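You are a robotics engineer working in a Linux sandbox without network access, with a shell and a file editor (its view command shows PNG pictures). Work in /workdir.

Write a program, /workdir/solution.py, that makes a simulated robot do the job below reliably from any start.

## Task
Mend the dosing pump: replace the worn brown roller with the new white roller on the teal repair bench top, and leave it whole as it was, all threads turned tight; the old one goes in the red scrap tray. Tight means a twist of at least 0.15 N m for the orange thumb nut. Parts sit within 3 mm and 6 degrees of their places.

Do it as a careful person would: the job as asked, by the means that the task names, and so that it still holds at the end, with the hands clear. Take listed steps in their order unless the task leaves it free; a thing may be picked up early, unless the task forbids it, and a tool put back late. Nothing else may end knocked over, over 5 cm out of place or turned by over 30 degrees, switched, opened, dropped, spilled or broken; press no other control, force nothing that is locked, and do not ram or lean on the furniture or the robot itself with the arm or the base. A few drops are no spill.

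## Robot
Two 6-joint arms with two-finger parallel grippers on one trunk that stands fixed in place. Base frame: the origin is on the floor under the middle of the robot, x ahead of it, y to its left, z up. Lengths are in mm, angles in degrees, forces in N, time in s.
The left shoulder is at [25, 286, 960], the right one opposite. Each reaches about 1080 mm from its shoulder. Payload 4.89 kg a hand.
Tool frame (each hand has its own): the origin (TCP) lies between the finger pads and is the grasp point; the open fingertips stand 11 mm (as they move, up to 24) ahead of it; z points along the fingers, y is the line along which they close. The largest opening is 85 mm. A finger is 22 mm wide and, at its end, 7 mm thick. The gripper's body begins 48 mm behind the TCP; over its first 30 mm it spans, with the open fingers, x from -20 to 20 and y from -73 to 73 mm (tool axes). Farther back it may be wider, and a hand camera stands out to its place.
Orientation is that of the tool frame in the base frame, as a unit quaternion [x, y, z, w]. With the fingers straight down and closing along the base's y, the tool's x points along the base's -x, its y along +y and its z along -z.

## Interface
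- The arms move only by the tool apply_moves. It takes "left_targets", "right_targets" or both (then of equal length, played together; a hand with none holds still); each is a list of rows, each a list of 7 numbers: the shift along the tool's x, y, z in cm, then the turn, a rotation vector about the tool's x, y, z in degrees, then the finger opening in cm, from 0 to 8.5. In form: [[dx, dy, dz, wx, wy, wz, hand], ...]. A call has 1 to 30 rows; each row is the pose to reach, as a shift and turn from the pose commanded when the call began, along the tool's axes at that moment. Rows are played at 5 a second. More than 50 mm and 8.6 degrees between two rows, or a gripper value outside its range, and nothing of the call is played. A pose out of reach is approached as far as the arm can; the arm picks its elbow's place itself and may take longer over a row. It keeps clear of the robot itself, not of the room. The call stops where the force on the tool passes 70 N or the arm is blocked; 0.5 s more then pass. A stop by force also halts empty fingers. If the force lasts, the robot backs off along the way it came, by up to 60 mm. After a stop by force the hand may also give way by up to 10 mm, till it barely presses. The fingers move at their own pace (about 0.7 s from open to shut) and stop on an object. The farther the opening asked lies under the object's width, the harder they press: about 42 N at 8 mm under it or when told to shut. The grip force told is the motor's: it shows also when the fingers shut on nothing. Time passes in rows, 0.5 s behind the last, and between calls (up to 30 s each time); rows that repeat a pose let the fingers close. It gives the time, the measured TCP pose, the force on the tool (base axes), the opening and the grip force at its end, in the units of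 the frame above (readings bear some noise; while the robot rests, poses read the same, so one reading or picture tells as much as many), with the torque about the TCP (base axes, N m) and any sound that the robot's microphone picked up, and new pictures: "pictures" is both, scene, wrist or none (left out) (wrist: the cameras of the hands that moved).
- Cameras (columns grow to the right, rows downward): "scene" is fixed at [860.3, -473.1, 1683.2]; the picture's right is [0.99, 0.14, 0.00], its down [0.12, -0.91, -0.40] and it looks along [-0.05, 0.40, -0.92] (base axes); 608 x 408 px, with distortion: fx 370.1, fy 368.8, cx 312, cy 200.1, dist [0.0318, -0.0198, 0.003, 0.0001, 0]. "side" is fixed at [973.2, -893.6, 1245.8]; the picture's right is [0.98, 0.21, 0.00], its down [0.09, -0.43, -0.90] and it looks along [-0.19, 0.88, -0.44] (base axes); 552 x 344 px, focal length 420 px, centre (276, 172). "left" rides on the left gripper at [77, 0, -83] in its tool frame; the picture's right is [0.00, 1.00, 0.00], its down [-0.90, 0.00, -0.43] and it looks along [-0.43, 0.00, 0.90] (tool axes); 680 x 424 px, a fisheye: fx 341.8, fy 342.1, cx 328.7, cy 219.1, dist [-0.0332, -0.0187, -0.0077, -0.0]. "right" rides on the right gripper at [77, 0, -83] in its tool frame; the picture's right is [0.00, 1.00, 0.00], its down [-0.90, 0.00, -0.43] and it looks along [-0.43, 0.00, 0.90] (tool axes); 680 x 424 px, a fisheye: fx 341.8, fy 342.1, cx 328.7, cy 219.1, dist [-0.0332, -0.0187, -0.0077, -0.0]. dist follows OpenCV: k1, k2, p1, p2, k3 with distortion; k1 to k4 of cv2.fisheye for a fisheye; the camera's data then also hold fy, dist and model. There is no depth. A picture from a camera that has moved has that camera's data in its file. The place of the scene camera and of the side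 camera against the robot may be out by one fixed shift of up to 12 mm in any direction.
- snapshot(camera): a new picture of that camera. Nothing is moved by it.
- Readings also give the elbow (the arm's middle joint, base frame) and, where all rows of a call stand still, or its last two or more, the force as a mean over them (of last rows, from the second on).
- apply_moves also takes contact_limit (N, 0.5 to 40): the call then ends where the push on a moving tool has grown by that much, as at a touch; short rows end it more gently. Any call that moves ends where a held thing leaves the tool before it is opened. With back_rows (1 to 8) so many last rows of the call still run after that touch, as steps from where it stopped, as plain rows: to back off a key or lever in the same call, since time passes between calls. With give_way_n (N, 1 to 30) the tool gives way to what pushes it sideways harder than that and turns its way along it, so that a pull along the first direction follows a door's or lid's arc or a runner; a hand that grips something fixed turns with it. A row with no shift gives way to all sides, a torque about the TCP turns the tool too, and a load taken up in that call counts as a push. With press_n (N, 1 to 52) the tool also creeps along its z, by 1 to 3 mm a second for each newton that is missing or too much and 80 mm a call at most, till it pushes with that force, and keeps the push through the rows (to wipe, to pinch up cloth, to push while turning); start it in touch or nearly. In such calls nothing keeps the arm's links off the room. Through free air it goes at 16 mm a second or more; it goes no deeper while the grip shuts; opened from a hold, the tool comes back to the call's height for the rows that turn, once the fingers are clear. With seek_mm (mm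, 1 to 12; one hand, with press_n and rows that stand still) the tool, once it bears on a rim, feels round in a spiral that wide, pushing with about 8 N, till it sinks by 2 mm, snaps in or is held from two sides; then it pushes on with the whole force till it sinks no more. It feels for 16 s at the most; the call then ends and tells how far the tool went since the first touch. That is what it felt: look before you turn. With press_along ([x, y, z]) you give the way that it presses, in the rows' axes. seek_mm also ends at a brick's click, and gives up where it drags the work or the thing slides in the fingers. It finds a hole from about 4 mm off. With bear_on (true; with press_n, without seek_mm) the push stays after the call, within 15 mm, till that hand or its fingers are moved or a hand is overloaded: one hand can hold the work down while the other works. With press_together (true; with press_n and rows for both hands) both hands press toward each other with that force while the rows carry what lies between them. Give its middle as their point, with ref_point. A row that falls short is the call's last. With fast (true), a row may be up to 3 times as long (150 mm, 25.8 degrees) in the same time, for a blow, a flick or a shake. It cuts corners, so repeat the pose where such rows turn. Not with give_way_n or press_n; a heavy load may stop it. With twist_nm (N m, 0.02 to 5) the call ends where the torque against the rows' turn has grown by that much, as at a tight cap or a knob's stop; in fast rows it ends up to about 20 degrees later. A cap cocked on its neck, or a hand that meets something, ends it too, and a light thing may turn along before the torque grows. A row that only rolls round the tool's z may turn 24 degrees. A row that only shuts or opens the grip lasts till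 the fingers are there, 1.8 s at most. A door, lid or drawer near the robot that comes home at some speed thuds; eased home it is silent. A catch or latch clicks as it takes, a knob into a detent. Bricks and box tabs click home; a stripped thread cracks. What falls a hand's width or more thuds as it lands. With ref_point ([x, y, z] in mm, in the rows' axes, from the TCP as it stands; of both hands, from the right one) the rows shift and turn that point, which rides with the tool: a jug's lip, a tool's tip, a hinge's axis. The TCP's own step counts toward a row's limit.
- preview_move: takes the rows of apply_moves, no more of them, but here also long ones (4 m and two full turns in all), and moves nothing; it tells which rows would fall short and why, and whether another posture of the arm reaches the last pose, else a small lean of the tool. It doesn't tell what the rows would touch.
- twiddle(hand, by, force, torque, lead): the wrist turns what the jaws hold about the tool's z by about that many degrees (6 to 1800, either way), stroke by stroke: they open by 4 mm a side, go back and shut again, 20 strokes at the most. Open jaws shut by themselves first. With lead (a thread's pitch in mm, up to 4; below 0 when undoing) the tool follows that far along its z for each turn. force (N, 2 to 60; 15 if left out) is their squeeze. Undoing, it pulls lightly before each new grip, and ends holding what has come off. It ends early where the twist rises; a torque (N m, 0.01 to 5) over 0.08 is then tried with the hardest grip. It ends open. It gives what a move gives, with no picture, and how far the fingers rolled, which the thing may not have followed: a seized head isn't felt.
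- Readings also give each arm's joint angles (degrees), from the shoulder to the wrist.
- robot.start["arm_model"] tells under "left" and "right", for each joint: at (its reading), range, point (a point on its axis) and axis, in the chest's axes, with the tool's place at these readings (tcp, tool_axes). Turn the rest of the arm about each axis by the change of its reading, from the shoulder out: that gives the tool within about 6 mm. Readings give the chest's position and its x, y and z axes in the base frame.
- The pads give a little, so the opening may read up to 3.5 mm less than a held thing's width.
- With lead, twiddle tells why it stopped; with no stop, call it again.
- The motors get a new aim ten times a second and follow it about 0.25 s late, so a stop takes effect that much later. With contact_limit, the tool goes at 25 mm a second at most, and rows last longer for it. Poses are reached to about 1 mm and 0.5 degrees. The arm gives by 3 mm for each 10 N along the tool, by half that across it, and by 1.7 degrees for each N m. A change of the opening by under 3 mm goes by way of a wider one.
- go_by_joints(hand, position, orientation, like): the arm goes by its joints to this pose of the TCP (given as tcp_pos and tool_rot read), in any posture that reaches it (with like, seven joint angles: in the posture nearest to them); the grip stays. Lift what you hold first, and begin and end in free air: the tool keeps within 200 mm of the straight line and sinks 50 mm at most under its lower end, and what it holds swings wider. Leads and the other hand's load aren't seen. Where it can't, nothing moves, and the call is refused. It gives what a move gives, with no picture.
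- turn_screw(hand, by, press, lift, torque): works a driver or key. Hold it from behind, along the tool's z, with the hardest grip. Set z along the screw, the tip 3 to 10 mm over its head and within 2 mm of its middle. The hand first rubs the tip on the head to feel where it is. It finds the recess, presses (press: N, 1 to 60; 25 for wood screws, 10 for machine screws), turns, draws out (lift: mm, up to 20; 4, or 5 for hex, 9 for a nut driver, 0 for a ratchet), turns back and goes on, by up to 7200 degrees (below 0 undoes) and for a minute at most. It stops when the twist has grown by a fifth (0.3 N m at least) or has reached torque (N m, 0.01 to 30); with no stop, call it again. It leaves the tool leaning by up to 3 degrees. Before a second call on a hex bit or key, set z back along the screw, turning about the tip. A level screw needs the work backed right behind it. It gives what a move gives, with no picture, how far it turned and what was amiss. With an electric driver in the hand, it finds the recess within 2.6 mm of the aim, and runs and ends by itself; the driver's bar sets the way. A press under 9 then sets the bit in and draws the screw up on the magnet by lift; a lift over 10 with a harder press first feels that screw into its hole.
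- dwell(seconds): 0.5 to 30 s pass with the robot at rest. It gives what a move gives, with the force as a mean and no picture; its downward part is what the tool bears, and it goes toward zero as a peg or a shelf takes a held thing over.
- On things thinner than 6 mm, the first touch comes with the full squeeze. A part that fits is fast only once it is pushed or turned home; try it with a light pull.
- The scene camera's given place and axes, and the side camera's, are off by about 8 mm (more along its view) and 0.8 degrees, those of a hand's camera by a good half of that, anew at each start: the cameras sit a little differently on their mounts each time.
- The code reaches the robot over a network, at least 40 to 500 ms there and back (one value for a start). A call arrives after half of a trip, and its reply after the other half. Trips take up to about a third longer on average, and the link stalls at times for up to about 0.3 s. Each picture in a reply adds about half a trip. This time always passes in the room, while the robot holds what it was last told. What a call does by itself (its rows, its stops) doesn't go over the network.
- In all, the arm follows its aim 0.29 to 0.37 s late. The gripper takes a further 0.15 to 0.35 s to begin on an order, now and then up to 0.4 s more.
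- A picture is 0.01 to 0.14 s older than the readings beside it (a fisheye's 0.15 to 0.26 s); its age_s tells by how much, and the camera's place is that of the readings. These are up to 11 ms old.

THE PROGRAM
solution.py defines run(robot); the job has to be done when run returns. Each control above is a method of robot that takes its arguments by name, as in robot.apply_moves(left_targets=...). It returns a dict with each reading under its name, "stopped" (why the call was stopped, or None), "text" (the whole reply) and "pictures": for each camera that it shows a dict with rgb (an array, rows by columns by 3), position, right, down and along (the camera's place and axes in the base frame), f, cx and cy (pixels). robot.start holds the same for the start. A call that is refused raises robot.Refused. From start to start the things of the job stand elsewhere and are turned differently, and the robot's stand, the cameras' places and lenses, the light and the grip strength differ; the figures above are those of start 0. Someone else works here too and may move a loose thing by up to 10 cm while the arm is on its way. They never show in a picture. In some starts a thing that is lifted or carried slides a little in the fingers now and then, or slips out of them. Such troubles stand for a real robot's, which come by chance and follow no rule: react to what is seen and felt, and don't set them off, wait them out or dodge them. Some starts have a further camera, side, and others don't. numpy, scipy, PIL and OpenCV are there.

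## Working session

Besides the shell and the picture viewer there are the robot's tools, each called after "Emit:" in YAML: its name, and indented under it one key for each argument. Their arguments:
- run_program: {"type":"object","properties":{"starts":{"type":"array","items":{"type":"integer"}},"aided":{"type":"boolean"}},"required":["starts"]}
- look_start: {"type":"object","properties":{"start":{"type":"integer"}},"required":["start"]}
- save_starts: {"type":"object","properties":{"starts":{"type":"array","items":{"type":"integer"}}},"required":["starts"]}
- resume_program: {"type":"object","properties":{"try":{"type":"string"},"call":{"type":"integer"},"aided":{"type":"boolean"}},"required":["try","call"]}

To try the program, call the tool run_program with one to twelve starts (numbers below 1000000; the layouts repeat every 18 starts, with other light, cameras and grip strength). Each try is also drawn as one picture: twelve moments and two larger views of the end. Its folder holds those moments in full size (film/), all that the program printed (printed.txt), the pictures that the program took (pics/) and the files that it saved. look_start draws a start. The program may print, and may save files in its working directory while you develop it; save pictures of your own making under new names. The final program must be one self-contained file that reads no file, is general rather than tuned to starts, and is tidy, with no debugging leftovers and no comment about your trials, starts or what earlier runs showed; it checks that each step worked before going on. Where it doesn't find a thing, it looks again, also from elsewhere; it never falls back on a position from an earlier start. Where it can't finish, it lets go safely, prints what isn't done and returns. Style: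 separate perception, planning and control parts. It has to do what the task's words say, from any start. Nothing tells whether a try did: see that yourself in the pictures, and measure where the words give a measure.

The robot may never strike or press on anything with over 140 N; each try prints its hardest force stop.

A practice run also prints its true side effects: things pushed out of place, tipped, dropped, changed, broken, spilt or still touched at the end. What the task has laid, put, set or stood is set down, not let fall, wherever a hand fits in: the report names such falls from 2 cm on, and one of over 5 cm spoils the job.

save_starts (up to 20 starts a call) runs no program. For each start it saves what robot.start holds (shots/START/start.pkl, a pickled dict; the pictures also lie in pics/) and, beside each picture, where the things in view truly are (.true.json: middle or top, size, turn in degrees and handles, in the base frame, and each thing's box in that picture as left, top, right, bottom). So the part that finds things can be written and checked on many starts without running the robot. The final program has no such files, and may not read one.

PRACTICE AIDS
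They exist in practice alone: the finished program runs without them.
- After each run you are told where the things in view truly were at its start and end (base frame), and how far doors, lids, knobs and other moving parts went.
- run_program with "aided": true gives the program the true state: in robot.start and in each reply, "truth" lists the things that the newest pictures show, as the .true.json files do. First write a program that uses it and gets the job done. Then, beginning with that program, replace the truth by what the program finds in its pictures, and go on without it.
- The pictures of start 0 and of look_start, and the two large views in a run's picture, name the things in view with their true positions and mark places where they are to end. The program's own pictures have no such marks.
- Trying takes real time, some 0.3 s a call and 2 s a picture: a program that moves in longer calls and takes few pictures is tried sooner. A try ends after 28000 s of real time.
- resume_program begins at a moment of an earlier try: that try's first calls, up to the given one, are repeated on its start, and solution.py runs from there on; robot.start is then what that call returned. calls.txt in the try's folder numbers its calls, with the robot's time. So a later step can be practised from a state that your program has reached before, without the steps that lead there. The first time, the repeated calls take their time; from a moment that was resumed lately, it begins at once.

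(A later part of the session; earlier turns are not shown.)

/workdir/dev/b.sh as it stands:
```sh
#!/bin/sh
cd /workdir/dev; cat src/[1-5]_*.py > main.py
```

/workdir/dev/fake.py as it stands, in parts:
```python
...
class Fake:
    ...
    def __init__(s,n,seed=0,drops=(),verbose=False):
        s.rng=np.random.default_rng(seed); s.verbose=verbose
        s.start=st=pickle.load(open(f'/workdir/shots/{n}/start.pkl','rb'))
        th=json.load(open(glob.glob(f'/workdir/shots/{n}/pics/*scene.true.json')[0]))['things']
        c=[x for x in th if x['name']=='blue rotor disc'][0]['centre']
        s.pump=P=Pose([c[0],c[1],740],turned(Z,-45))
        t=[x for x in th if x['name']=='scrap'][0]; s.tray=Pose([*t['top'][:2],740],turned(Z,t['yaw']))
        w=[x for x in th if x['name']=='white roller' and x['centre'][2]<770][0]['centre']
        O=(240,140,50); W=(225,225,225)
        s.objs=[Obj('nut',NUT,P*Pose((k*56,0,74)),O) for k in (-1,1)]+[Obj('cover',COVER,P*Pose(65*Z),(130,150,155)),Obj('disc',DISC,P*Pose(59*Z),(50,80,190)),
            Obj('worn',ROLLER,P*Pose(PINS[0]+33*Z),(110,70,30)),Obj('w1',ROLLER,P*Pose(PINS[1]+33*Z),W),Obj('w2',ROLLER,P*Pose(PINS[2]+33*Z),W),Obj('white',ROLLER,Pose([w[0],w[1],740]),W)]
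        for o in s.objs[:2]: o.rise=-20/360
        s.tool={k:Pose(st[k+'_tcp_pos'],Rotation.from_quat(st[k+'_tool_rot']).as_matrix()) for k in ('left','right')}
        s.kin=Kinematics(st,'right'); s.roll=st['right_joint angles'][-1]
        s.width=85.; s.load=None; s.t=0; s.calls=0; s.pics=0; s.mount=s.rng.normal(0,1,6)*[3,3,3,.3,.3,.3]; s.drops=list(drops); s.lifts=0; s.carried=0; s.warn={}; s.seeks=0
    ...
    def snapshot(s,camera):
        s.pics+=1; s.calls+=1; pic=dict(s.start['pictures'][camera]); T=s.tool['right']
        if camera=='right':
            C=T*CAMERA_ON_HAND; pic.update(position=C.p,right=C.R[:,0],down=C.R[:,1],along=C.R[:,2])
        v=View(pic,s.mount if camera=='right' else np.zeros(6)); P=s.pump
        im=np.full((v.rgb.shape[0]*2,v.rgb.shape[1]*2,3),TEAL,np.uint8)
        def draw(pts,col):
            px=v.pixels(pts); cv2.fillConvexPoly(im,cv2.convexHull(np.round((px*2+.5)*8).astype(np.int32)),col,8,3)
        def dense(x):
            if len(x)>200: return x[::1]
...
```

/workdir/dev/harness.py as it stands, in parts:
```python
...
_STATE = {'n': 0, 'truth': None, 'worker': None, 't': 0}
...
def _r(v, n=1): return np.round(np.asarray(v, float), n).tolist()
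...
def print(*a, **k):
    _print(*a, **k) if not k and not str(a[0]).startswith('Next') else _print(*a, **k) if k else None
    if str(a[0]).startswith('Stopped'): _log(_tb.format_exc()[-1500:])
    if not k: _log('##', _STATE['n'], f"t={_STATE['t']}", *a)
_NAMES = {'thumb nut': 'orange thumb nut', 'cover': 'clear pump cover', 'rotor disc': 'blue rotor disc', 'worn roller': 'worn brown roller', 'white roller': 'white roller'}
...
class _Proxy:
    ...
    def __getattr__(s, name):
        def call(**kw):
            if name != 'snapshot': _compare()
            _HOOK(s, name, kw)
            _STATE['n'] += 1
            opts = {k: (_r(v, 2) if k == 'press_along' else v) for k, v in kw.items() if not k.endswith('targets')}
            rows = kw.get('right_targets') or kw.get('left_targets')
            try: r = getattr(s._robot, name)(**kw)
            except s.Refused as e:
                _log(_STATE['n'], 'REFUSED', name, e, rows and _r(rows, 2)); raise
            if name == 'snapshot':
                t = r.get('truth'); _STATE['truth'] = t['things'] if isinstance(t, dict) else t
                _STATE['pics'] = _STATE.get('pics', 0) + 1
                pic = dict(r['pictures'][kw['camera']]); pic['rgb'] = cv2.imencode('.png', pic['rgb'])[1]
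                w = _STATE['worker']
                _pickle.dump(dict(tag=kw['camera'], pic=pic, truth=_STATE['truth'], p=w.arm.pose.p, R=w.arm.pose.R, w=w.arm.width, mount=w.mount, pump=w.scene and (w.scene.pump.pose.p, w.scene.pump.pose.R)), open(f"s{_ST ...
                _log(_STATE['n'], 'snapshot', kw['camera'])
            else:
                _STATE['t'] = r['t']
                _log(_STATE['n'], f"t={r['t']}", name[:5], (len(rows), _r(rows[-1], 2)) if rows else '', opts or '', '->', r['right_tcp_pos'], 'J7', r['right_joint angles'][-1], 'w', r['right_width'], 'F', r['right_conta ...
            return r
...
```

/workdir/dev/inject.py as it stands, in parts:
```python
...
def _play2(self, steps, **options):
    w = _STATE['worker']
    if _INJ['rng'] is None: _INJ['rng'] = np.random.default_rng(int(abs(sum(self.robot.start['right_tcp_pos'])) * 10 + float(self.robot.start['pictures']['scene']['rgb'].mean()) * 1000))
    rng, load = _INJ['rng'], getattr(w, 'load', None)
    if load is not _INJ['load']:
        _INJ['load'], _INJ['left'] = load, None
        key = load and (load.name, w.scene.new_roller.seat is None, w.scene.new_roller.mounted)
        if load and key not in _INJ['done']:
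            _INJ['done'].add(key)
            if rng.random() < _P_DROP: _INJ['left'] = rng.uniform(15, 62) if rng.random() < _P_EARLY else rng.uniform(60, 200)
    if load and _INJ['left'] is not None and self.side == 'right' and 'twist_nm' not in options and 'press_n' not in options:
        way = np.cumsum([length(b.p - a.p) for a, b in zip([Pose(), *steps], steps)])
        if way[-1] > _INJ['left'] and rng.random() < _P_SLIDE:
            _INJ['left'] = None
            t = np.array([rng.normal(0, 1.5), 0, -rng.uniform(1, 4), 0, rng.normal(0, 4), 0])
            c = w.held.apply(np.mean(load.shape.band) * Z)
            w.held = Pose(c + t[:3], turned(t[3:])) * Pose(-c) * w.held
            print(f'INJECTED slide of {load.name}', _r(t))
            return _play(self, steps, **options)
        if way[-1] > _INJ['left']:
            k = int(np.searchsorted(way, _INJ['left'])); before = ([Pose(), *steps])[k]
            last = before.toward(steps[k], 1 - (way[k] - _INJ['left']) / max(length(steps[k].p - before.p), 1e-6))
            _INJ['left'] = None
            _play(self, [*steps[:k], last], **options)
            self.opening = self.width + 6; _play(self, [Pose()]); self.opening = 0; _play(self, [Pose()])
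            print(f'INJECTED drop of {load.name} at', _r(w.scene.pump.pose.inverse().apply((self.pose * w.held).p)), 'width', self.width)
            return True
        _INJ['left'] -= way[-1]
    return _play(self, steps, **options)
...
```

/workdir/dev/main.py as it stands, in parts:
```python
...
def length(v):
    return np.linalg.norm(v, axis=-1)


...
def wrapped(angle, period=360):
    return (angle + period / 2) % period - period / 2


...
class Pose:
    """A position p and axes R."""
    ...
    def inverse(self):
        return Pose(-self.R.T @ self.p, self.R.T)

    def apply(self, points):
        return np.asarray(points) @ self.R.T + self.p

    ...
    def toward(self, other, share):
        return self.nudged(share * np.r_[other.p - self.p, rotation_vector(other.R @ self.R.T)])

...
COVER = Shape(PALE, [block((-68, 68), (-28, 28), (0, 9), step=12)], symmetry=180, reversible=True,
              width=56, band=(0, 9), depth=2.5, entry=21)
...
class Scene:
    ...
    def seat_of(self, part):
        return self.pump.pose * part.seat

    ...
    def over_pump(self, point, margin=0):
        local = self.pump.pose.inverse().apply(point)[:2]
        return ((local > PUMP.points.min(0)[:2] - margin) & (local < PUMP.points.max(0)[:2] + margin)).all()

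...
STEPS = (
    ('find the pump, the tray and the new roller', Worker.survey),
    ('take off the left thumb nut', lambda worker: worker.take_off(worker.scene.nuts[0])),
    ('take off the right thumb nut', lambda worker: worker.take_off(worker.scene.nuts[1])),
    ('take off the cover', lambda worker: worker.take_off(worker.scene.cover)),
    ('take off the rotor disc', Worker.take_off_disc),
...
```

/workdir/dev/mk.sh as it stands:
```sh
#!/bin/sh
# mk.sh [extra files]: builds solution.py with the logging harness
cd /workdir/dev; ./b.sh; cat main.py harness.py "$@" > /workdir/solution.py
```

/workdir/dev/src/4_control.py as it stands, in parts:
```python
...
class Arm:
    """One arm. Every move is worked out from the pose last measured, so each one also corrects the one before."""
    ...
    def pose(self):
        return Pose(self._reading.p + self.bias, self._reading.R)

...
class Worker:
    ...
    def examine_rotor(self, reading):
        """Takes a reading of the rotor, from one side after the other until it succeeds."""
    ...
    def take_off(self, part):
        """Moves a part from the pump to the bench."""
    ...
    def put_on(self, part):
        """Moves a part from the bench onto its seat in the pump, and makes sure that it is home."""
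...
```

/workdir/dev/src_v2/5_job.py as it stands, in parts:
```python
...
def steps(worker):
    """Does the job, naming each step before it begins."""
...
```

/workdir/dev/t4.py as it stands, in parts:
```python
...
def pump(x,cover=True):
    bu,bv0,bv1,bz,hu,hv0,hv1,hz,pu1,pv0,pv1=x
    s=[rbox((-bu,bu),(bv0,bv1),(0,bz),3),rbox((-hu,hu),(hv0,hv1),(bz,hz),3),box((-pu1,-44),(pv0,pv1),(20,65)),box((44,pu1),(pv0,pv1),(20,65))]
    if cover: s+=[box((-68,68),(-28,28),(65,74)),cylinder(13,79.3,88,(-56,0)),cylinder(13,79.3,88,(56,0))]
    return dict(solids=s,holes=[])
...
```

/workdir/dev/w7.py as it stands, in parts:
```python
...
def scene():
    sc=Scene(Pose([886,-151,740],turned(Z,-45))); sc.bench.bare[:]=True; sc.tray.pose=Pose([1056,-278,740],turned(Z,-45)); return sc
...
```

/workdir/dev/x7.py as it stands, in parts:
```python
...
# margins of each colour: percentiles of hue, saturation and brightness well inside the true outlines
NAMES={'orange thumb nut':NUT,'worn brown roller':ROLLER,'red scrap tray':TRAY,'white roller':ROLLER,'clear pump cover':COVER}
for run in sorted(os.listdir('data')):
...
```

View /workdir/dev/m1.png

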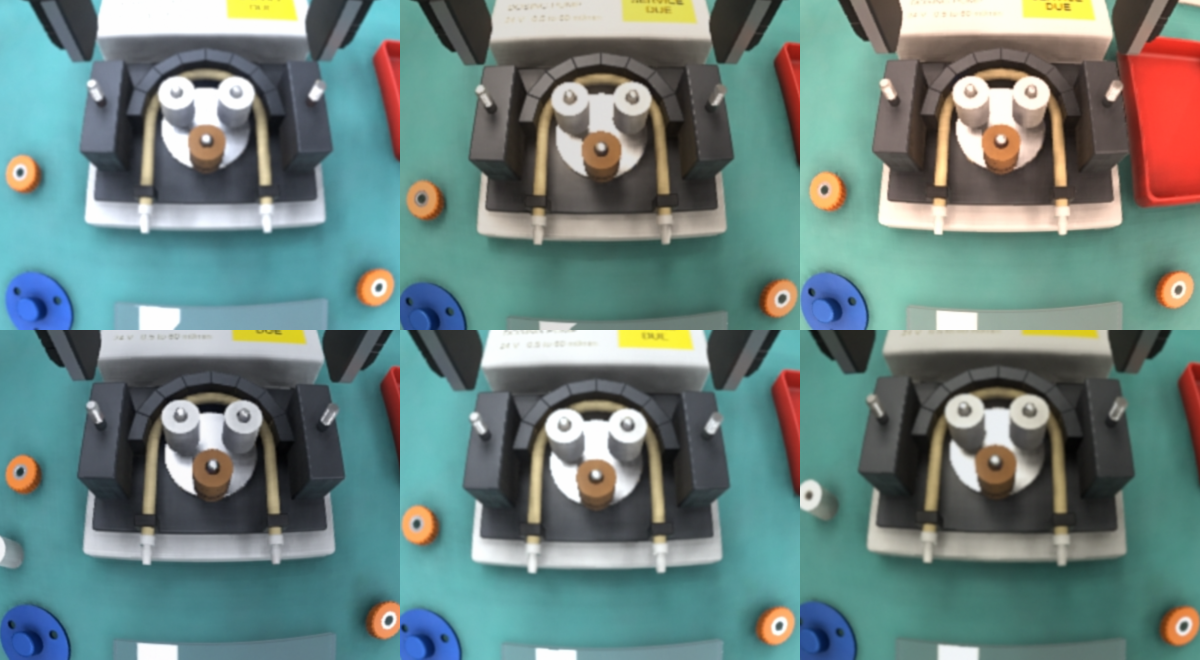

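```bash
cd /workdir/dev; cat > drill.py <<'E'

# ---- drop drill (development only) ----
_DR = {'armed': False, 'rng': None}
_play = Arm._play
def _play2(self, steps, **options):
    w = _STATE['worker']
    if _DR['rng'] is None: _DR['rng'] = np.random.default_rng(int(abs(sum(self.robot.start['right_tcp_pos'])) * 10 + float(self.robot.start['pictures']['scene']['rgb'].mean()) * 1000))
    rng, load = _DR['rng'], getattr(w, 'load', None)
    if load and _DR['armed'] and self.side == 'right' and not options and len(steps) > 2:
        cands = []
        for k, (a, b) in enumerate(zip([Pose(), *steps], steps)):
            for s in (0.25, 0.5, 0.75, 1):
                p = (self.pose * a.toward(b, s) * w.held).p
                if w.scene.over_pump(p, 25 if load.shape is COVER else 0) and length((p - w.scene.seat_of(load).p)[:2]) > 3: cands.append((k, a.toward(b, s)))
        if cands:
            k, last = cands[rng.integers(len(cands))]; _DR['armed'] = False
            _play(self, [*steps[:k], last])
            self.opening = self.width + 6; _play(self, [Pose()]); self.opening = 0; _play(self, [Pose()])
            print(f'INJECTED drop of {load.name} at', _r(w.scene.pump.pose.inverse().apply((self.pose * w.held).p)), 'width', self.width)
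            _DR['report'] = load
            return True
    return _play(self, steps, **options)
Arm._play = _play2
_compare0 = _compare
def _compare():
    t, w, part = _STATE['truth'], _STATE['worker'], _DR.get('report')
    if t and part:
        name = next(v for k, v in _NAMES.items() if part.name.endswith(k))
        for x in t:
            if x['name'] == name:
                q = w.scene.pump.pose.inverse().apply(x['centre'])
                if name == 'white roller' and min(length((q - r.seat.p)[:2]) for r in w.scene.rollers if r is not w.scene.worn_roller) < 3 and x['tilt'] < 3: continue
                if name == 'orange thumb nut' and any(n is not part and n.pose and length(n.middle - x['centre']) < 8 for n in w.scene.nuts): continue
                print('LANDED', name, _r(q, 0), 'tilt', x['tilt'], 'yaw', round(wrapped(x['yaw'] - w.scene.pump.pose.yaw))); _DR['report'] = None
    _compare0()
def _drill(get, cycles):
    def step(w):
        part = get(w)
        for _ in range(cycles):
            _DR['armed'] = True; w.take_off(part)
            _DR['armed'] = True; w.put_on(part)
            if _time.time() - _T0 > _BUDGET: break
    return step
_T0, _BUDGET = _time.time(), 2700
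_COVER = STEPS[:3] + (('drill', _drill(lambda w: w.scene.cover, 6)),)
_DISC = STEPS[:4] + (('rotor', lambda w: w.examine_rotor(w.scene.measure_rotor)), ('drill', _drill(lambda w: w.scene.disc, 6)))
_ROLLER = STEPS[:5] + (('rotor', lambda w: w.examine_rotor(w.scene.identify_worn_roller)), ('drill', _drill(lambda w: w.scene.worn_roller, 6)))
_WHITE = STEPS[:6] + (('first', lambda w: (_DR.update(armed=True), w.put_on(w.scene.new_roller))), ('drill', _drill(lambda w: w.scene.new_roller, 6)))
E
for m in COVER DISC ROLLER WHITE; do echo "STEPS = _$m" > mode_$m.py; done; ./mk.sh drill.py mode_COVER.py; sed -n 1,200p fake.py | head -150 | cut -c1-200
```

```text
"""Kinematic stand-in for the simulator: finds logic errors only."""
import pickle, json, glob, sys, time, numpy as np, cv2
import main
from main import *
class Refused(Exception): pass
TEAL=(85,165,165)
class Obj:
    def __init__(s,name,shape,pose,col): s.name,s.shape,s.pose,s.col=name,shape,pose,col; s.rise=None
class Fake:
    Refused=Refused
    def __init__(s,n,seed=0,drops=(),verbose=False):
        s.rng=np.random.default_rng(seed); s.verbose=verbose
        s.start=st=pickle.load(open(f'/workdir/shots/{n}/start.pkl','rb'))
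        th=json.load(open(glob.glob(f'/workdir/shots/{n}/pics/*scene.true.json')[0]))['things']
        c=[x for x in th if x['name']=='blue rotor disc'][0]['centre']
        s.pump=P=Pose([c[0],c[1],740],turned(Z,-45))
        t=[x for x in th if x['name']=='scrap'][0]; s.tray=Pose([*t['top'][:2],740],turned(Z,t['yaw']))
        w=[x for x in th if x['name']=='white roller' and x['centre'][2]<770][0]['centre']
        O=(240,140,50); W=(225,225,225)
        s.objs=[Obj('nut',NUT,P*Pose((k*56,0,74)),O) for k in (-1,1)]+[Obj('cover',COVER,P*Pose(65*Z),(130,150,155)),Obj('disc',DISC,P*Pose(59*Z),(50,80,190)),
            Obj('worn',ROLLER,P*Pose(PINS[0]+33*Z),(110,70,30)),Obj('w1',ROLLER,P*Pose(PINS[1]+33*Z),W),Obj('w2',ROLLER,P*Pose(PINS[2]+33*Z),W),Obj('white',ROLLER,Pose([w[0],w[1],740]),W)]
        for o in s.objs[:2]: o.rise=-20/360
        s.tool={k:Pose(st[k+'_tcp_pos'],Rotation.from_quat(st[k+'_tool_rot']).as_matrix()) for k in ('left','right')}
        s.kin=Kinematics(st,'right'); s.roll=st['right_joint angles'][-1]
        s.width=85.; s.load=None; s.t=0; s.calls=0; s.pics=0; s.mount=s.rng.normal(0,1,6)*[3,3,3,.3,.3,.3]; s.drops=list(drops); s.lifts=0; s.carried=0; s.warn={}; s.seeks=0
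    def W(s,k):
        s.warn[k]=s.warn.get(k,0)+1
        if s.warn[k]==1: print('   !!',k,'call',s.calls,np.round(s.tool['right'].p))
    def reply(s,stopped=None):
        r={'stopped':stopped,'text':'','t':s.t}
        for k,T in s.tool.items():
            r[k+'_tcp_pos']=np.round(T.p,1).tolist(); r[k+'_tool_rot']=np.round(Rotation.from_matrix(T.R).as_quat(),3).tolist()
            r[k+'_width']=s.width if k=='right' else 85; r[k+'_joint angles']=[0]*6+[s.roll]; r[k+'_contact_force']=[0,0,0]; r[k+'_grasp_force']=0
            r[k+'_torque']=[0,0,s.torque()+s.rng.normal(0,.03)]
        return r
    def torque(s): return max(0,-s.load.rise*360*.013) if s.load and s.load.rise is not None else 0
    def dwell(s,seconds): s.t+=seconds; s.calls+=1; return s.reply()
    def seats(s,o):
        P=s.pump
        if o.shape is NUT: return [(P*Pose((k*56,0,80))).p for k in (-1,1)]
        if o.shape is COVER: return [(P*Pose(65*Z)).p]
        if o.shape is DISC: return [(P*Pose(59*Z)).p]
        return [(P*Pose(PINS[0]+33*Z)).p]
    def ground(s,pts,skip=()):
        """height of true world under points"""
        h=np.full(len(pts),740.)
        sol=[s.pump.apply(x) for x in PUMP.bulk+PIN_SOLIDS]+[s.tray.apply(x) for x in TRAY_BULK]+[o.pose.apply(x) for o in s.objs if o not in skip for x in o.shape.bulk]
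        lo,hi=pts.min(0),pts.max(0)
        for x in sol:
            if (x[:,:2].max(0)<lo[:2]).any() or (x[:,:2].min(0)>hi[:2]).any() or x[:,2].max()<lo[2]-3: continue
            H=x[cv2.convexHull(x[:,:2].astype(np.float32),returnPoints=False)[:,0],:2]
            nrm=unit((np.roll(H,-1,0)-H)[:,::-1]*(1,-1)); ins=(pts[:,:2]@nrm.T-(H*nrm).sum(1)).max(1)<0
            h[ins]=np.maximum(h[ins],x[:,2].max())
        return h
    def pen(s,T,tol=.9):
        """penetration of hand and load"""
        near=[o for o in s.objs if o is s.load]
        pts=T.apply(np.vstack([*finger_solids(round(s.width)),HAND_BODY])); d=(s.ground(pts,near)-pts[:,2]).max()
        o=s.load
        if o and o.rise is None:
            pose=T*s.held; q=pose.apply(o.shape.points)
            seat=min(s.seats(o),key=lambda p:length((p-pose.p)[:2])); e=length((seat-pose.p)[:2])
            if e<tol and pose.tilt<4 or (pose.p[2]<seat[2]+o.shape.entry-6*(o.shape is NUT)-1.5 and e<2): d=max(d,seat[2]-pose.p[2])
            elif e<5: d=max(d,seat[2]+o.shape.entry-6*(o.shape is NUT)-pose.p[2])
            else: d=max(d,(s.ground(q,near)-q[:,2]).max())
        return d
    def set_grip(s,g):
        T=s.tool['right']
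        if s.load and g>s.gw:
            o=s.load; s.load=None
            if o.rise is None: s.settle(o)
        if not s.load and g<s.width:
            for o in s.objs:
                h=T.inverse()*o.pose; b=h.apply(np.outer(np.linspace(*o.shape.band,9),Z))
                if g<o.shape.width<s.width+1 and ((abs(b[:,0])<11)&(b[:,2]<fingertip(o.shape.width))&(b[:,2]>-14)&(abs(b[:,1])<(s.width-o.shape.width)/2+1)).any():
                    dy=h.apply(np.mean(o.shape.band)*Z)[1]
                    if abs(dy)>1.2: s.W(f'off-centre grip {o.name}')
                    if o.rise is None: h.p[1]-=dy; o.pose=T*h; s.lifts+=1; s.carried=0
                    s.load,s.held,s.gw=o,h,o.shape.width; break
            else:
                for o in s.objs:
                    h=T.inverse()*o.pose; q=h.apply(o.shape.points); q=q[(abs(q[:,0])<11)&(q[:,2]<fingertip(s.width))&(q[:,2]>-14)]
                    if o.rise is None and len(q)>4 and abs(q[:,1]).max()<s.width/2+1 and g<np.ptp(q[:,1]):
                        h.p[1]-=(q[:,1].max()+q[:,1].min())/2; o.pose=T*h; s.lifts+=1; s.carried=0; s.load,s.held,s.gw=o,h,np.ptp(q[:,1]); print('   pinched',o.name,round(s.gw)); break
        s.width=s.gw-.5 if s.load else g
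    def settle(s,o,attitude=None):
        if attitude is not None: o.pose=Pose(o.pose.p+np.r_[s.rng.normal(0,15,2),0],turned(Z,s.rng.uniform(0,360))@turned(Y,attitude))
        seat=min(s.seats(o),key=lambda p:length((p-o.pose.p)[:2]))
        if length((seat-o.pose.p)[:2])<1.2 and o.pose.tilt<5: z=o.pose.p[2]-seat[2]
        else:
            t=o.pose.tilt; k=min((0,90,180),key=lambda a:abs(a-t)); mid=o.pose.apply(o.shape.middle)
            R=turned(unit(np.cross(Z,o.pose.axis)),k-t)@o.pose.R; o.pose=Pose(mid-R@o.shape.middle,R)
            q=o.pose.apply(o.shape.points); z=q[:,2].min()-s.ground(q*[1,1,0]+700*Z,[o]).max()
        if z>3 and attitude is None: s.W(f'fall {o.name} {z:.0f}')
        o.pose=o.pose.raised(-z)
    def apply_moves(s,left_targets=None,right_targets=None,contact_limit=None,twist_nm=None,press_n=None,seek_mm=None,press_along=None):
        s.calls+=1; side='left' if left_targets else 'right'; rows=np.array(left_targets or right_targets); T0=s.tool[side]
        if not 1<=len(rows)<=30: raise Refused(f'{len(rows)} rows')
        poses=[T0*Pose(r[:3]*10,turned(r[3:6])) for r in rows]
        for a,b in zip([T0,*poses],poses):
            rv=rotation_vector(a.R.T@b.R)
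            if length(a.p-b.p)>50 or length(rv)>(24 if length(rv[:2])<.01 else 8.6): raise Refused(f'row too long {length(a.p-b.p):.0f} {rv}')
        if rows[:,6].max()>8.5 or rows[:,6].min()<0: raise Refused('grip')
        s.t+=.7+.2*len(rows)
        if side=='left': s.tool[side]=poses[-1]; return s.reply()
        if press_n and not seek_mm: return s.reply()
        if seek_mm:
            s.seeks+=1; s.t+=10; pose=T0*s.held; seat=min(s.seats(s.load),key=lambda p:length((p-pose.p)[:2]))
            if length((seat-pose.p)[:2])<4.5: s.tool[side]=Pose(T0.p+seat-pose.p,T0.R); s.load.pose=s.tool[side]*s.held
            return s.reply('seek')
        for b,row in zip(poses,rows):
            s.set_grip(row[6]*10); a=s.tool[side]
            if not s.kin.reaches(b,720) and length(s.kin._wrist(b.p,b.axis)[0]-s.kin.shoulder)>s.kin.span-2: s.W('out of reach'); return s.reply()
            n=1+int(max(length(b.p-a.p)/(0.5 if contact_limit else 12),length(rotation_vector(a.R.T@b.R))/(3 if twist_nm else 30)))
            for k in range(1,n+1):
                T=a.toward(b,k/n); prev=s.tool[side]
                droll=wrapped(s.kin.roll(T)-s.kin.roll(prev))
                if abs(s.roll+droll)>175: s.W('roll limit'); return s.reply()
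                o=s.load; dr=rotation_vector(prev.R.T@T.R)[2]
                if o and o.shape is NUT:
                    seat=min(s.seats(o),key=lambda p:length((p-o.pose.p)[:2]))
                    if o.rise is None and dr>1 and length(o.pose.p-seat)<1.5: o.rise=6
                    if o.rise is not None:
                        o.rise-=dr/360; o.pose=Pose(seat+(max(o.rise,0)-6)*Z,o.pose.R)
                        if o.rise>=6 and dr<0: o.rise=None; s.held=T.inverse()*o.pose; s.lifts+=1; s.carried=0
                        elif o.rise<-.25: s.W('stripped')
                        elif (T*s.held).p[2]>o.pose.p[2]+1.3+0*o.rise and dr<1 and dr>-1:
                            if not contact_limit: s.W('pulled threaded nut')
                            return s.reply('contact')
                d=s.pen(T) if T.p[2]<900 else -1
                if d>(.6 if contact_limit else 2.5) and d>s.pen(prev)+.01 and T.p[2]<prev.p[2]+.3*length(T.p-prev.p):
                    if not contact_limit: s.W('collision')
                    return s.reply('contact')
                s.tool[side]=T; s.roll+=droll
                if o and o.rise is None:
                    o.pose=T*s.held; s.carried+=length(T.p-prev.p)
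                    for dp in s.drops:
                        if dp[0]==s.lifts and s.carried>dp[1]:
                            s.drops.remove(dp); s.load=None; s.width=0; s.settle(o,dp[2]); print('   ** dropped',o.name,np.round(s.pump.inverse().apply(o.pose.p)),round(o.pose.tilt)); return s.reply('
                if twist_nm and s.torque()>twist_nm: return s.reply('twist')
        T=s.tool[side]; s.tool[side]=T.nudged(s.rng.normal(0,1,6)*[.15,.15,.1,.03,.03,.03])
        if s.load and s.load.rise is None: s.load.pose=s.tool[side]*s.held
        return s.reply()
    def snapshot(s,camera):
        s.pics+=1; s.calls+=1; pic=dict(s.start['pictures'][camera]); T=s.tool['right']
        if camera=='right':
            C=T*CAMERA_ON_HAND; pic.update(position=C.p,right=C.R[:,0],down=C.R[:,1],along=C.R[:,2])
        v=View(pic,s.mount if camera=='right' else np.zeros(6)); P=s.pump
        im=np.full((v.rgb.shape[0]*2,v.rgb.shape[1]*2,3),TEAL,np.uint8)
        def draw(pts,col):
```

Emit:
run_program:
  starts: [42,43,44,45]
  aided: true

```text
start 42: the program ran to its end; ended at 421 s after 187 calls; force stops 0; side effects: none; picture: runs/019_start42/film.png
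truly, at the start (base frame, mm): white roller middle [781.0, -89.0, 753.0], turned -8.0 degrees; blue rotor disc middle [886.0, -151.0, 809.0], turned -45.0 degrees; clear pump cover middle [886.0, -151.0, 810.0], turned -45.0 degrees; orange thumb nut middle [846.0, -111.0, 822.0], turned -45.0 degrees; orange thumb nut middle [926.0, -190.0, 822.0], turned -45.0 degrees; worn brown roller middle [873.0, -164.0, 786.0], turned -45.0 degrees; scrap top [1056.0, -278.0, 744.0], turned -45.0 degrees
truly, at the end (base frame, mm): white roller middle [781.0, -89.0, 753.0], turned -8.0 degrees; white roller middle [881.0, -132.0, 786.0], turned -45.0 degrees; blue rotor disc middle [886.0, -151.0, 809.0], turned -45.0 degrees; clear pump cover middle [808.0, -219.0, 744.0], turned -56.0 degrees; orange thumb nut middle [728.0, -65.0, 747.0], turned 10.0 degrees; orange thumb nut middle [889.0, -311.0, 747.0], turned 18.0 degrees; worn brown roller middle [872.0, -164.0, 786.0], turned -45.0 degrees; scrap top [1056.0, -278.0, 744.0], turned -45.0 degrees; dosing pump middle [903.0, -134.0, 783.0], turned -45.0 degrees
cal [-5.58, -3.6, -1.49, -0.64, 0.25, -0.19] [886.02, -150.3, 739.5] -45.03 0.26
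INJECTED drop of cover at [3.7, -61.1, 89.9] width 0.0
Trying again: the cover slipped out of the fingers.
LANDED clear pump cover [1.0, -119.0, 4.0] tilt 180 yaw 7
INJECTED drop of cover at [0.2, -19.6, 109.0] width 0.2
Trying again: the cover slipped out of the fingers.
LANDED clear pump cover [4.0, -39.0, 63.0] tilt 144 yaw 0
Trying again: the cover could not be gripped.
Trying again: the cover did not go down onto its seat.
Stopped, because there is no way to grip the cover. Not done: drill.
calls 187 pics 28 sim 421.2 wall 837 cpu 48

start 43: the program ran to its end; ended at 360 s after 153 calls; force stops 0; side effects: none; picture: runs/019_start43/film.png
truly, at the start (base frame, mm): white roller middle [801.0, -67.0, 753.0], turned 171.0 degrees; white roller middle [904.0, -156.0, 786.0], turned -45.0 degrees; blue rotor disc middle [886.0, -151.0, 809.0], turned -45.0 degrees; clear pump cover middle [886.0, -151.0, 810.0], turned -45.0 degrees; orange thumb nut middle [846.0, -111.0, 822.0], turned -45.0 degrees; orange thumb nut middle [926.0, -190.0, 822.0], turned -45.0 degrees; worn brown roller middle [873.0, -164.0, 786.0], turned -45.0 degrees; scrap top [1056.0, -278.0, 744.0], turned -45.0 degrees; dosing pump middle [903.0, -134.0, 783.0], turned -45.0 degrees
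truly, at the end (base frame, mm): white roller middle [801.0, -67.0, 753.0], turned 171.0 degrees; white roller middle [904.0, -156.0, 786.0], turned -45.0 degrees; white roller middle [881.0, -132.0, 786.0], turned -45.0 degrees; blue rotor disc middle [886.0, -151.0, 809.0], turned -45.0 degrees; clear pump cover middle [812.0, -220.0, 744.0], turned -49.0 degrees; orange thumb nut middle [744.0, -95.0, 747.0], turned 11.0 degrees; orange thumb nut middle [890.0, -309.0, 747.0], turned 21.0 degrees; worn brown roller middle [873.0, -164.0, 786.0], turned -45.0 degrees; scrap top [1056.0, -278.0, 744.0], turned -45.0 degrees; dosing pump middle [903.0, -134.0, 783.0], turned -45.0 degrees
cal [7.13, 1.68, 1.99, 0.35, 0.01, -0.02] [886.82, -151.05, 739.76] -44.92 0.3
Trying again: the cover slipped out of the fingers.
INJECTED drop of cover at [1.2, -38.6, 98.0] width 0.0
Trying again: the cover slipped out of the fingers.
LANDED clear pump cover [-5.0, -102.0, 4.0] tilt 0 yaw -4
Stopped, because there is no way to grip the cover. Not done: drill.
calls 153 pics 21 sim 360.4 wall 751 cpu 39

start 44: the program ran to its end; ended at 363 s after 141 calls; force stops 0; side effects: none; picture: runs/019_start44/film.png
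truly, at the start (base frame, mm): white roller middle [738.0, -116.0, 753.0], turned -123.0 degrees; white roller middle [881.0, -132.0, 786.0], turned -45.0 degrees; blue rotor disc middle [886.0, -151.0, 809.0], turned -45.0 degrees; clear pump cover middle [886.0, -151.0, 810.0], turned -45.0 degrees; orange thumb nut middle [846.0, -111.0, 822.0], turned -45.0 degrees; orange thumb nut middle [926.0, -190.0, 822.0], turned -45.0 degrees; worn brown roller middle [873.0, -164.0, 786.0], turned -45.0 degrees; scrap top [1056.0, -278.0, 744.0], turned -45.0 degrees
truly, at the end (base frame, mm): white roller middle [738.0, -116.0, 753.0], turned -123.0 degrees; white roller middle [881.0, -132.0, 786.0], turned -45.0 degrees; blue rotor disc middle [886.0, -151.0, 809.0], turned -45.0 degrees; clear pump cover middle [824.0, -216.0, 744.0], turned -44.0 degrees; orange thumb nut middle [772.0, -65.0, 747.0], turned -20.0 degrees; orange thumb nut middle [889.0, -310.0, 747.0], turned 21.0 degrees; worn brown roller middle [872.0, -164.0, 786.0], turned -45.0 degrees; scrap top [1056.0, -278.0, 744.0], turned -45.0 degrees; dosing pump middle [903.0, -134.0, 783.0], turned -45.0 degrees
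cal [-1.32, -2.17, 0.91, -0.49, 0.48, -0.18] [885.49, -150.76, 739.44] -44.84 0.28
INJECTED drop of cover at [4.2, -55.5, 90.7] width 0.0
Trying again: the cover slipped out of the fingers.
LANDED clear pump cover [2.0, -89.0, 5.0] tilt 0 yaw 1
Stopped, because there is no way to grip the cover. Not done: drill.
calls 141 pics 20 sim 362.5 wall 757 cpu 36

start 45: the program ran to its end; ended at 435 s after 202 calls; force stops 0; side effects: none; picture: runs/019_start45/film.png
truly, at the start (base frame, mm): white roller middle [874.0, 19.0, 753.0], turned 30.0 degrees; blue rotor disc middle [886.0, -151.0, 809.0], turned -45.0 degrees; clear pump cover middle [886.0, -151.0, 810.0], turned -45.0 degrees; orange thumb nut middle [846.0, -111.0, 822.0], turned -45.0 degrees; orange thumb nut middle [926.0, -190.0, 822.0], turned -45.0 degrees; worn brown roller middle [873.0, -164.0, 786.0], turned -45.0 degrees; scrap top [1056.0, -278.0, 744.0], turned -45.0 degrees
truly, at the end (base frame, mm): white roller middle [874.0, 19.0, 753.0], turned 30.0 degrees; white roller middle [881.0, -132.0, 786.0], turned -45.0 degrees; blue rotor disc middle [886.0, -151.0, 809.0], turned -45.0 degrees; clear pump cover middle [805.0, -241.0, 744.0], turned -35.0 degrees; orange thumb nut middle [773.0, -94.0, 747.0], turned -21.0 degrees; orange thumb nut middle [889.0, -310.0, 747.0], turned 20.0 degrees; worn brown roller middle [873.0, -164.0, 786.0], turned -45.0 degrees; scrap top [1056.0, -278.0, 744.0], turned -45.0 degrees
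cal [1.53, -3.81, 7.91, -0.32, 0.03, 0.27] [885.68, -150.8, 739.58] -45.21 0.26
INJECTED drop of cover at [1.1, -26.0, 105.1] width 0.1
Trying again: the cover slipped out of the fingers.
LANDED clear pump cover [3.0, -33.0, 67.0] tilt 44 yaw 0
Stopped, because the cover is nowhere to be seen. Not done: drill.
calls 202 pics 40 sim 435.4 wall 829 cpu 51
```

```bash
cd /workdir; for d in runs/019_*; do s=${d##*start}; mkdir -p dev/data/r19_$s; cp $d/s*.pkl $d/log.txt dev/data/r19_$s/; done; cd dev; grep -A75 'LANDED.*144' data/r19_42/log.txt | grep -v dwell | cut -c1-210; grep -A22 'INJECTED' data/r19_45/log.txt | grep -v dwell | cut -c1-200;  grep -B12 -A22 'slipped' data/r19_43/log.txt | head -40 | grep -v dwell | cut -c1-200
```

```text
## 164 t=368.1 LANDED clear pump cover [4.0, -39.0, 63.0] tilt 144 yaw 0
      ~ cover err [24.4, 30.4, 15.3] yaw -0.0 tilt 0.0/144; rotor disc err [0.4, 0.4, -0.5] yaw -0.0 tilt 0.0/0 | pump [886.4, -150.6, 739.5] -45.03 bias [0.07, 0.4, -0.92]
165 t=370.1 apply (4, [-0.04, 0.08, 1.92, 0.0, 0.0, 0.0, 7.2]) {'contact_limit': 6} -> [886.2, -151.1, 846.0] J7 53.9 w 72.5 F [-0.4, 0.9, 0.1] T [-0.03, -0.01, -0.03] 
166 t=371.5 apply (3, [0.02, 0.01, 0.64, 0.0, 0.0, 0.0, 7.2]) {'contact_limit': 6} -> [886.1, -151.2, 839.5] J7 53.9 w 72.5 F [-0.1, 0.4, -0.1] T [-0.01, 0.0, 0.02] 
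167 t=372.7 apply (2, [0.01, 0.02, 0.29, 0.0, 0.0, 0.0, 7.2]) {'contact_limit': 6} -> [886.3, -150.8, 836.5] J7 54.0 w 72.5 F [-0.5, 0.3, -0.5] T [0.03, -0.02, 0.0] 
168 t=374.5 apply (1, [0.0, 0.0, 0.0, 0.0, 0.0, 0.0, 0.0])  -> [885.9, -150.9, 838.9] J7 54.0 w 18.1 F [-0.8, -1.4, 5.9] T [-0.01, 0.04, -0.03] 
169 t=376.7 apply (1, [0.0, 0.0, 0.0, 0.0, 0.0, 0.0, 7.2])  -> [885.8, -150.8, 839.0] J7 54.0 w 72.5 F [-0.7, 0.3, 0.7] T [0.0, 0.0, 0.01] 
170 t=378.1 apply (3, [-0.03, 0.02, -3.0, 0.0, 0.0, 0.0, 7.2])  -> [887.1, -149.7, 866.5] J7 54.0 w 72.5 F [0.3, -0.1, 0.4] T [-0.01, -0.04, -0.01] 
## 170 t=378.1 Trying again: the cover could not be gripped.
  > search cover
  > height_above_seat cover
171 t=383.1 apply (15, [-0.04, -0.14, -0.73, -0.13, 0.64, -89.63, 3.0])  -> [885.6, -151.6, 873.8] J7 -35.4 w 30.2 F [-0.1, -0.3, -0.1] T [0.01, -0.02, 0.0] 
172 t=389.3 apply (27, [-0.11, -0.01, 4.0, 0.0, 0.0, 0.0, 3.0]) {'contact_limit': 6} -> [886.5, -150.5, 834.1] J7 -35.3 w 30.2 F [0.1, -0.5, -0.5] T [0.01, 0.01, -0.02] 
173 t=390.9 apply (4, [0.05, -0.02, -3.97, 0.04, -0.11, -0.45, 3.0])  -> [886.9, -151.7, 872.7] J7 -35.9 w 30.2 F [-0.7, 0.3, 0.8] T [0.01, 0.01, 0.0] 
  < height_above_seat None cpu 0.7
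174 t=393.5 apply (1, [-0.01, 0.09, 1.23, 0.04, -0.11, 0.06, 8.5])  -> [886.1, -150.8, 860.3] J7 -35.8 w 85.1 F [0.0, -0.1, -0.5] T [0.01, 0.01, -0.01] 
176 snapshot right
      ~ rotor disc err [0.4, 0.4, -0.5] yaw -0.0 tilt 0.0/0 | pump [886.4, -150.6, 739.5] -45.03 bias [0.1, 0.44, -0.93]
177 t=398.8 apply (13, [0.0, -0.03, -0.0, -0.03, -0.12, 75.06, 8.5])  -> [886.0, -151.3, 861.1] J7 39.1 w 85.1 F [-1.0, 0.2, 0.4] T [0.0, 0.01, 0.02] 
179 snapshot right
  > recognise cover 
    match None 0.95
    match None 0.95
  < recognise ([808.5, -218.6, 739.5], [-0.0, -0.0, 1.0]) cpu 1.3
      ~ rotor disc err [0.4, 0.4, -0.5] yaw -0.0 tilt 0.0/0 | pump [886.4, -150.6, 739.5] -45.03 bias [0.1, 0.48, -0.93]
180 t=405.7 apply (14, [3.34, -9.74, 4.63, 0.05, -0.11, -74.88, 8.5])  -> [808.3, -218.7, 814.3] J7 -40.0 w 85.1 F [0.1, -1.0, 0.3] T [-0.02, -0.02, 0.0] 
182 snapshot right
      ~  | pump [886.4, -150.6, 739.5] -45.03 bias [0.12, 0.47, -0.88]
183 t=411.0 apply (13, [0.02, -0.03, -0.06, 0.27, 0.06, 74.95, 8.5])  -> [808.6, -219.5, 814.6] J7 35.0 w 85.1 F [-0.4, 0.4, -0.8] T [0.03, -0.03, -0.02] 
185 snapshot right
  > recognise cover 
    match None 0.97
    match None 0.96
  < recognise ([808.3, -218.7, 739.5], [0.0, 0.0, 1.0]) cpu 1.6
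## 185 t=412.1 Trying again: the cover did not go down onto its seat.
  > grasp cover 
  < grasp None cpu 1.0
  > pinch cover
  < pinch None cpu 1.2
Traceback (most recent call last):
  File "solution.py", line 1754, in run
    step(worker)
    ~~~~^^^^^^^^
  File "solution.py", line 1886, in step
    _DR['armed'] = True; w.put_on(part)
                         ~~~~~~~~^^^^^^
  File "solution.py", line 1823, in g
    t0 = _time.process_time(); out = f(self, *a, **k)
                                     ~^^^^^^^^^^^^^^^
  File "solution.py", line 1574, in put_on
    self.persist(part, attempt, lambda: home)
    ~~~~~~~~~~~~^^^^^^^^^^^^^^^^^^^^^^^^^^^^^
  File "solution.py", line 1392, in persist
    retried(until_done, 12)
    ~~~~~~~^^^^^^^^^^^^^^^^
  File "solution.py", line 1104, in retried
    return action(number)
  File "solution.py", line 1389, in until_done
    attempt()
    ~~~~~~~^^
  File "solution.py", line 1559, in attempt
    self.fetch(part, Planner.on_seat)
    ~~~~~~~~~~^^^^^^^^^^^^^^^^^^^^^^^
  File "solution.py", line 1488, in fetch
    self.rearrange(part, planner)
    ~~~~~~~~~~~~~~^^^^^^^^^^^^^^^
  File "solution.py", line 1501, in rearrange
    raise Unfinished(f'there is no way to grip the {part.name}')
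<run_path>.Unfinished: there is no way to grip the cover

## 185 t=412.1 Stopped, because there is no way to grip the cover. Not done: drill.
      ~ cover err [0.3, 0.3, 0.0] yaw 0.4 tilt 0.0/180 | pump [886.4, -150.6, 739.5] -45.03 bias [0.17, 0.47, -0.88]
## 128 t=287.4 INJECTED drop of cover at [1.1, -26.0, 105.1] width 0.1
## 128 t=287.4 Trying again: the cover slipped out of the fingers.
  > search cover
129 t=293.3 apply (15, [-0.05, -0.0, 0.73, -0.33, 0.14, -89.83, 8.5])  -> [869.4, -169.7, 860.4] J7 -36.6 w 84.5 F [-1.0, 0.8, -0.2] T [0.04, 0.03, -0.03] 
131 snapshot right
## 131 t=294.3 LANDED clear pump cover [3.0, -33.0, 67.0] tilt 44 yaw 0
      ~ rotor disc err [-0.2, 0.2, -0.4] yaw -0.2 tilt 0.0/0 | pump [885.8, -150.8, 739.6] -45.2 bias [-0.21, 0.14, -0.77]
132 t=298.6 apply (13, [0.1, 0.05, 0.01, -0.12, 0.03, 74.86, 8.5])  -> [868.2, -170.7, 861.2] J7 38.3 w 84.5 F [0.0, -0.9, 0.1] T [0.02, -0.01, -0.02] 
134 snapshot right
  > recognise cover 
  < recognise None cpu 0.2
135 snapshot scene
      ~ rotor disc err [-0.2, 0.2, -0.4] yaw -0.2 tilt 0.0/0 | pump [885.8, -150.8, 739.6] -45.2 bias [-0.18, 0.17, -0.75]
136 t=304.6 apply (13, [-0.54, 2.6, 0.09, 0.21, -0.18, -75.07, 8.5])  -> [886.1, -150.3, 859.1] J7 -35.5 w 84.5 F [-0.2, 0.8, 0.2] T [0.01, 0.01, -0.01] 
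138 snapshot right
      ~ rotor disc err [-0.2, 0.2, -0.4] yaw -0.2 tilt 0.0/0 | pump [885.8, -150.8, 739.6] -45.2 bias [-0.18, 0.15, -0.75]
139 t=309.7 apply (13, [0.05, -0.02, -0.11, 0.09, -0.15, 74.86, 8.5])  -> [886.0, -151.2, 861.0] J7 39.0 w 84.5 F [0.5, -0.4, 0.0] T [-0.01, -0.04, 0.03] 
141 snapshot right
  > recognise cover 
118 t=280.9 apply (17, [-11.16, 11.29, -5.78, -0.02, 0.28, 90.45, 7.2])  -> [888.6, -150.7, 856.1] J7 54.5 w 72.7 F [0.2, -0.1, -0.4] T [0.03, 0.0, 0.02] 
120 snapshot right
  > track_pump 
  < track_pump True cpu 0.2
      ~ cover err [0.8, -0.4, -0.7] yaw 0.1 tilt 0.0/0; rotor disc err [0.8, -0.4, -0.2] yaw 0.1 tilt 0.0/0 | pump [886.8, -151.4, 739.8] -44.92 bias [0.55, -0.16, -0.96]
121 t=284.4 apply (4, [0.13, -0.19, 1.94, 0.0, 0.0, 0.0, 7.2]) {'contact_limit': 6} -> [885.3, -152.0, 835.9] J7 54.4 w 72.7 F [-0.7, -0.3, 0.3] T [-0.02, -0.06, 0.01] 
122 t=285.6 apply (2, [-0.02, 0.12, 0.53, 0.0, 0.0, 0.0, 7.2]) {'contact_limit': 6} -> [886.5, -151.3, 830.9] J7 54.4 w 72.7 F [-1.3, 0.5, 0.0] T [-0.03, -0.03, 0.01] 
123 t=286.8 apply (2, [0.01, -0.01, 0.33, 0.0, 0.0, 0.0, 7.2]) {'contact_limit': 6} -> [886.3, -151.4, 827.4] J7 54.4 w 72.7 F [-0.3, -0.1, -0.2] T [-0.02, 0.01, 0.02] 
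124 t=289.0 apply (1, [0.0, 0.0, 0.0, 0.0, 0.0, 0.0, 0.0])  -> [886.3, -151.4, 827.6] J7 54.4 w 55.6 F [0.6, 0.3, 0.5] T [0.06, 0.01, 0.01] 
  > lift 26
125 t=291.3 apply (7, [0.0, -0.0, -2.6, 0.0, 0.0, 0.0, 0.0]) {'contact_limit': 8} -> [886.2, -151.1, 851.9] J7 54.4 w 0.0 F [0.5, -0.4, -0.7] T [-0.02, 0.02, 0.02] STOP stopped in row 7 (right hand): 
## 125 t=291.3 Trying again: the cover slipped out of the fingers.
  > search cover
  > height_above_seat cover
126 t=295.7 apply (15, [-0.01, -0.01, -2.22, 0.05, -0.12, -90.36, 3.0])  -> [886.4, -151.3, 873.7] J7 -36.0 w 30.2 F [0.4, 0.2, 0.6] T [0.01, 0.05, 0.03] 
127 t=301.9 apply (27, [0.01, -0.0, 3.96, 0.0, 0.0, 0.0, 3.0]) {'contact_limit': 6} -> [886.4, -151.4, 837.8] J7 -36.0 w 30.2 F [-1.3, -0.1, 4.6] T [-0.04, 0.03, -0.03] 
128 t=303.5 apply (4, [-0.01, 0.01, -3.63, -0.04, 0.11, 0.06, 3.0])  -> [886.8, -150.8, 869.9] J7 -35.9 w 30.2 F [0.2, -0.6, -0.5] T [0.04, 0.03, 0.0] 
  < height_above_seat -0.309236447924377 cpu 0.7
  > grasp cover 
  < grasp ([886.8, -151.4, 826.7], [0.0, -0.0, -1.0], 72) cpu 0.2
  > take cover [886.8, -151.4, 826.7] 72
129 t=308.8 apply (15, [0.07, 0.0, 1.43, 0.12, -0.05, 90.06, 7.2])  -> [886.1, -152.2, 856.6] J7 54.0 w 72.4 F [1.0, 0.1, 0.8] T [0.01, 0.0, 0.04] 
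131 snapshot right
  > track_pump 
  < track_pump True cpu 0.3
      ~ cover err [1.1, -0.3, -0.7] yaw 0.1 tilt 0.0/0; rotor disc err [1.1, -0.3, -0.2] yaw 0.1 tilt 0.0/0 | pump [887.1, -151.3, 739.8] -44.91 bias [0.58, -0.18, -0.94]
132 t=312.5 apply (5, [0.04, 0.1, 2.01, 0.0, 0.0, 0.0, 7.2]) {'contact_limit': 6} -> [886.3, -151.0, 836.2] J7 54.0 w 72.4 F [-0.5, -0.4, -0.5] T [0.01, 0.02, 0.01] 
133 t=313.7 apply (2, [-0.03, 0.0, 0.56, 0.0, 0.0, 0.0, 7.2]) {'contact_limit': 6} -> [886.0, -152.1, 831.0] J7 53.9 w 72.4 F [-0.3, 0.4, 0.8] T [0.0, 0.03, -0.02] 
134 t=314.9 apply (2, [0.03, 0.1, 0.34, 0.0, 0.0, 0.0, 7.2]) {'contact_limit': 6} -> [887.6, -151.1, 827.0] J7 54.0 w 72.4 F [0.1, 0.1, -0.1] T [-0.01, 0.01, -0.03] 
135 t=317.1 apply (1, [0.0, 0.0, 0.0, 0.0, 0.0, 0.0, 0.0])  -> [887.5, -151.1, 827.3] J7 54.0 w 56.1 F [0.7, -1.2, -0.6] T [0.0, 0.0, 0.01] 
  > lift 26
136 t=319.3 apply (7, [0.0, 0.0, -2.6, 0.0, 0.0, 0.0, 0.0]) {'contact_limit': 8} -> [885.8, -150.3, 853.4] J7 54.0 w 56.1 F [0.1, -0.7, -1.5] T [0.01, 0.0, -0.04] 
  > park
137 t=321.7 apply (3, [-0.34, -4.0, -0.69, 0.0, -0.0, -0.15, 0.0])  -> [860.6, -180.1, 860.4] J7 52.3 w 56.1 F [-1.0, -0.8, -0.9] T [0.01, -0.01, 0.01] 
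138 t=323.4 apply (1, [0.0, 0.0, 0.0, 0.0, 0.0, 0.0, 6.21])  -> [860.6, -179.9, 860.3] J7 52.3 w 62.6 F [0.0, -0.5, 0.4] T [-0.02, -0.02, 0.0] 
139 t=325.2 apply (1, [0.0, 0.0, 0.0, 0.0, 0.0, 0.0, 0.0])  -> [860.6, -179.8, 860.3] J7 52.3 w 0.0 F [0.4, -0.7, 0.2] T [-0.02, -0.03, 0.01] 
## 139 t=325.2 INJECTED drop of cover at [1.2, -38.6, 98.0] width 0.0
## 139 t=325.2 Trying again: the cover slipped out of the fingers.
```

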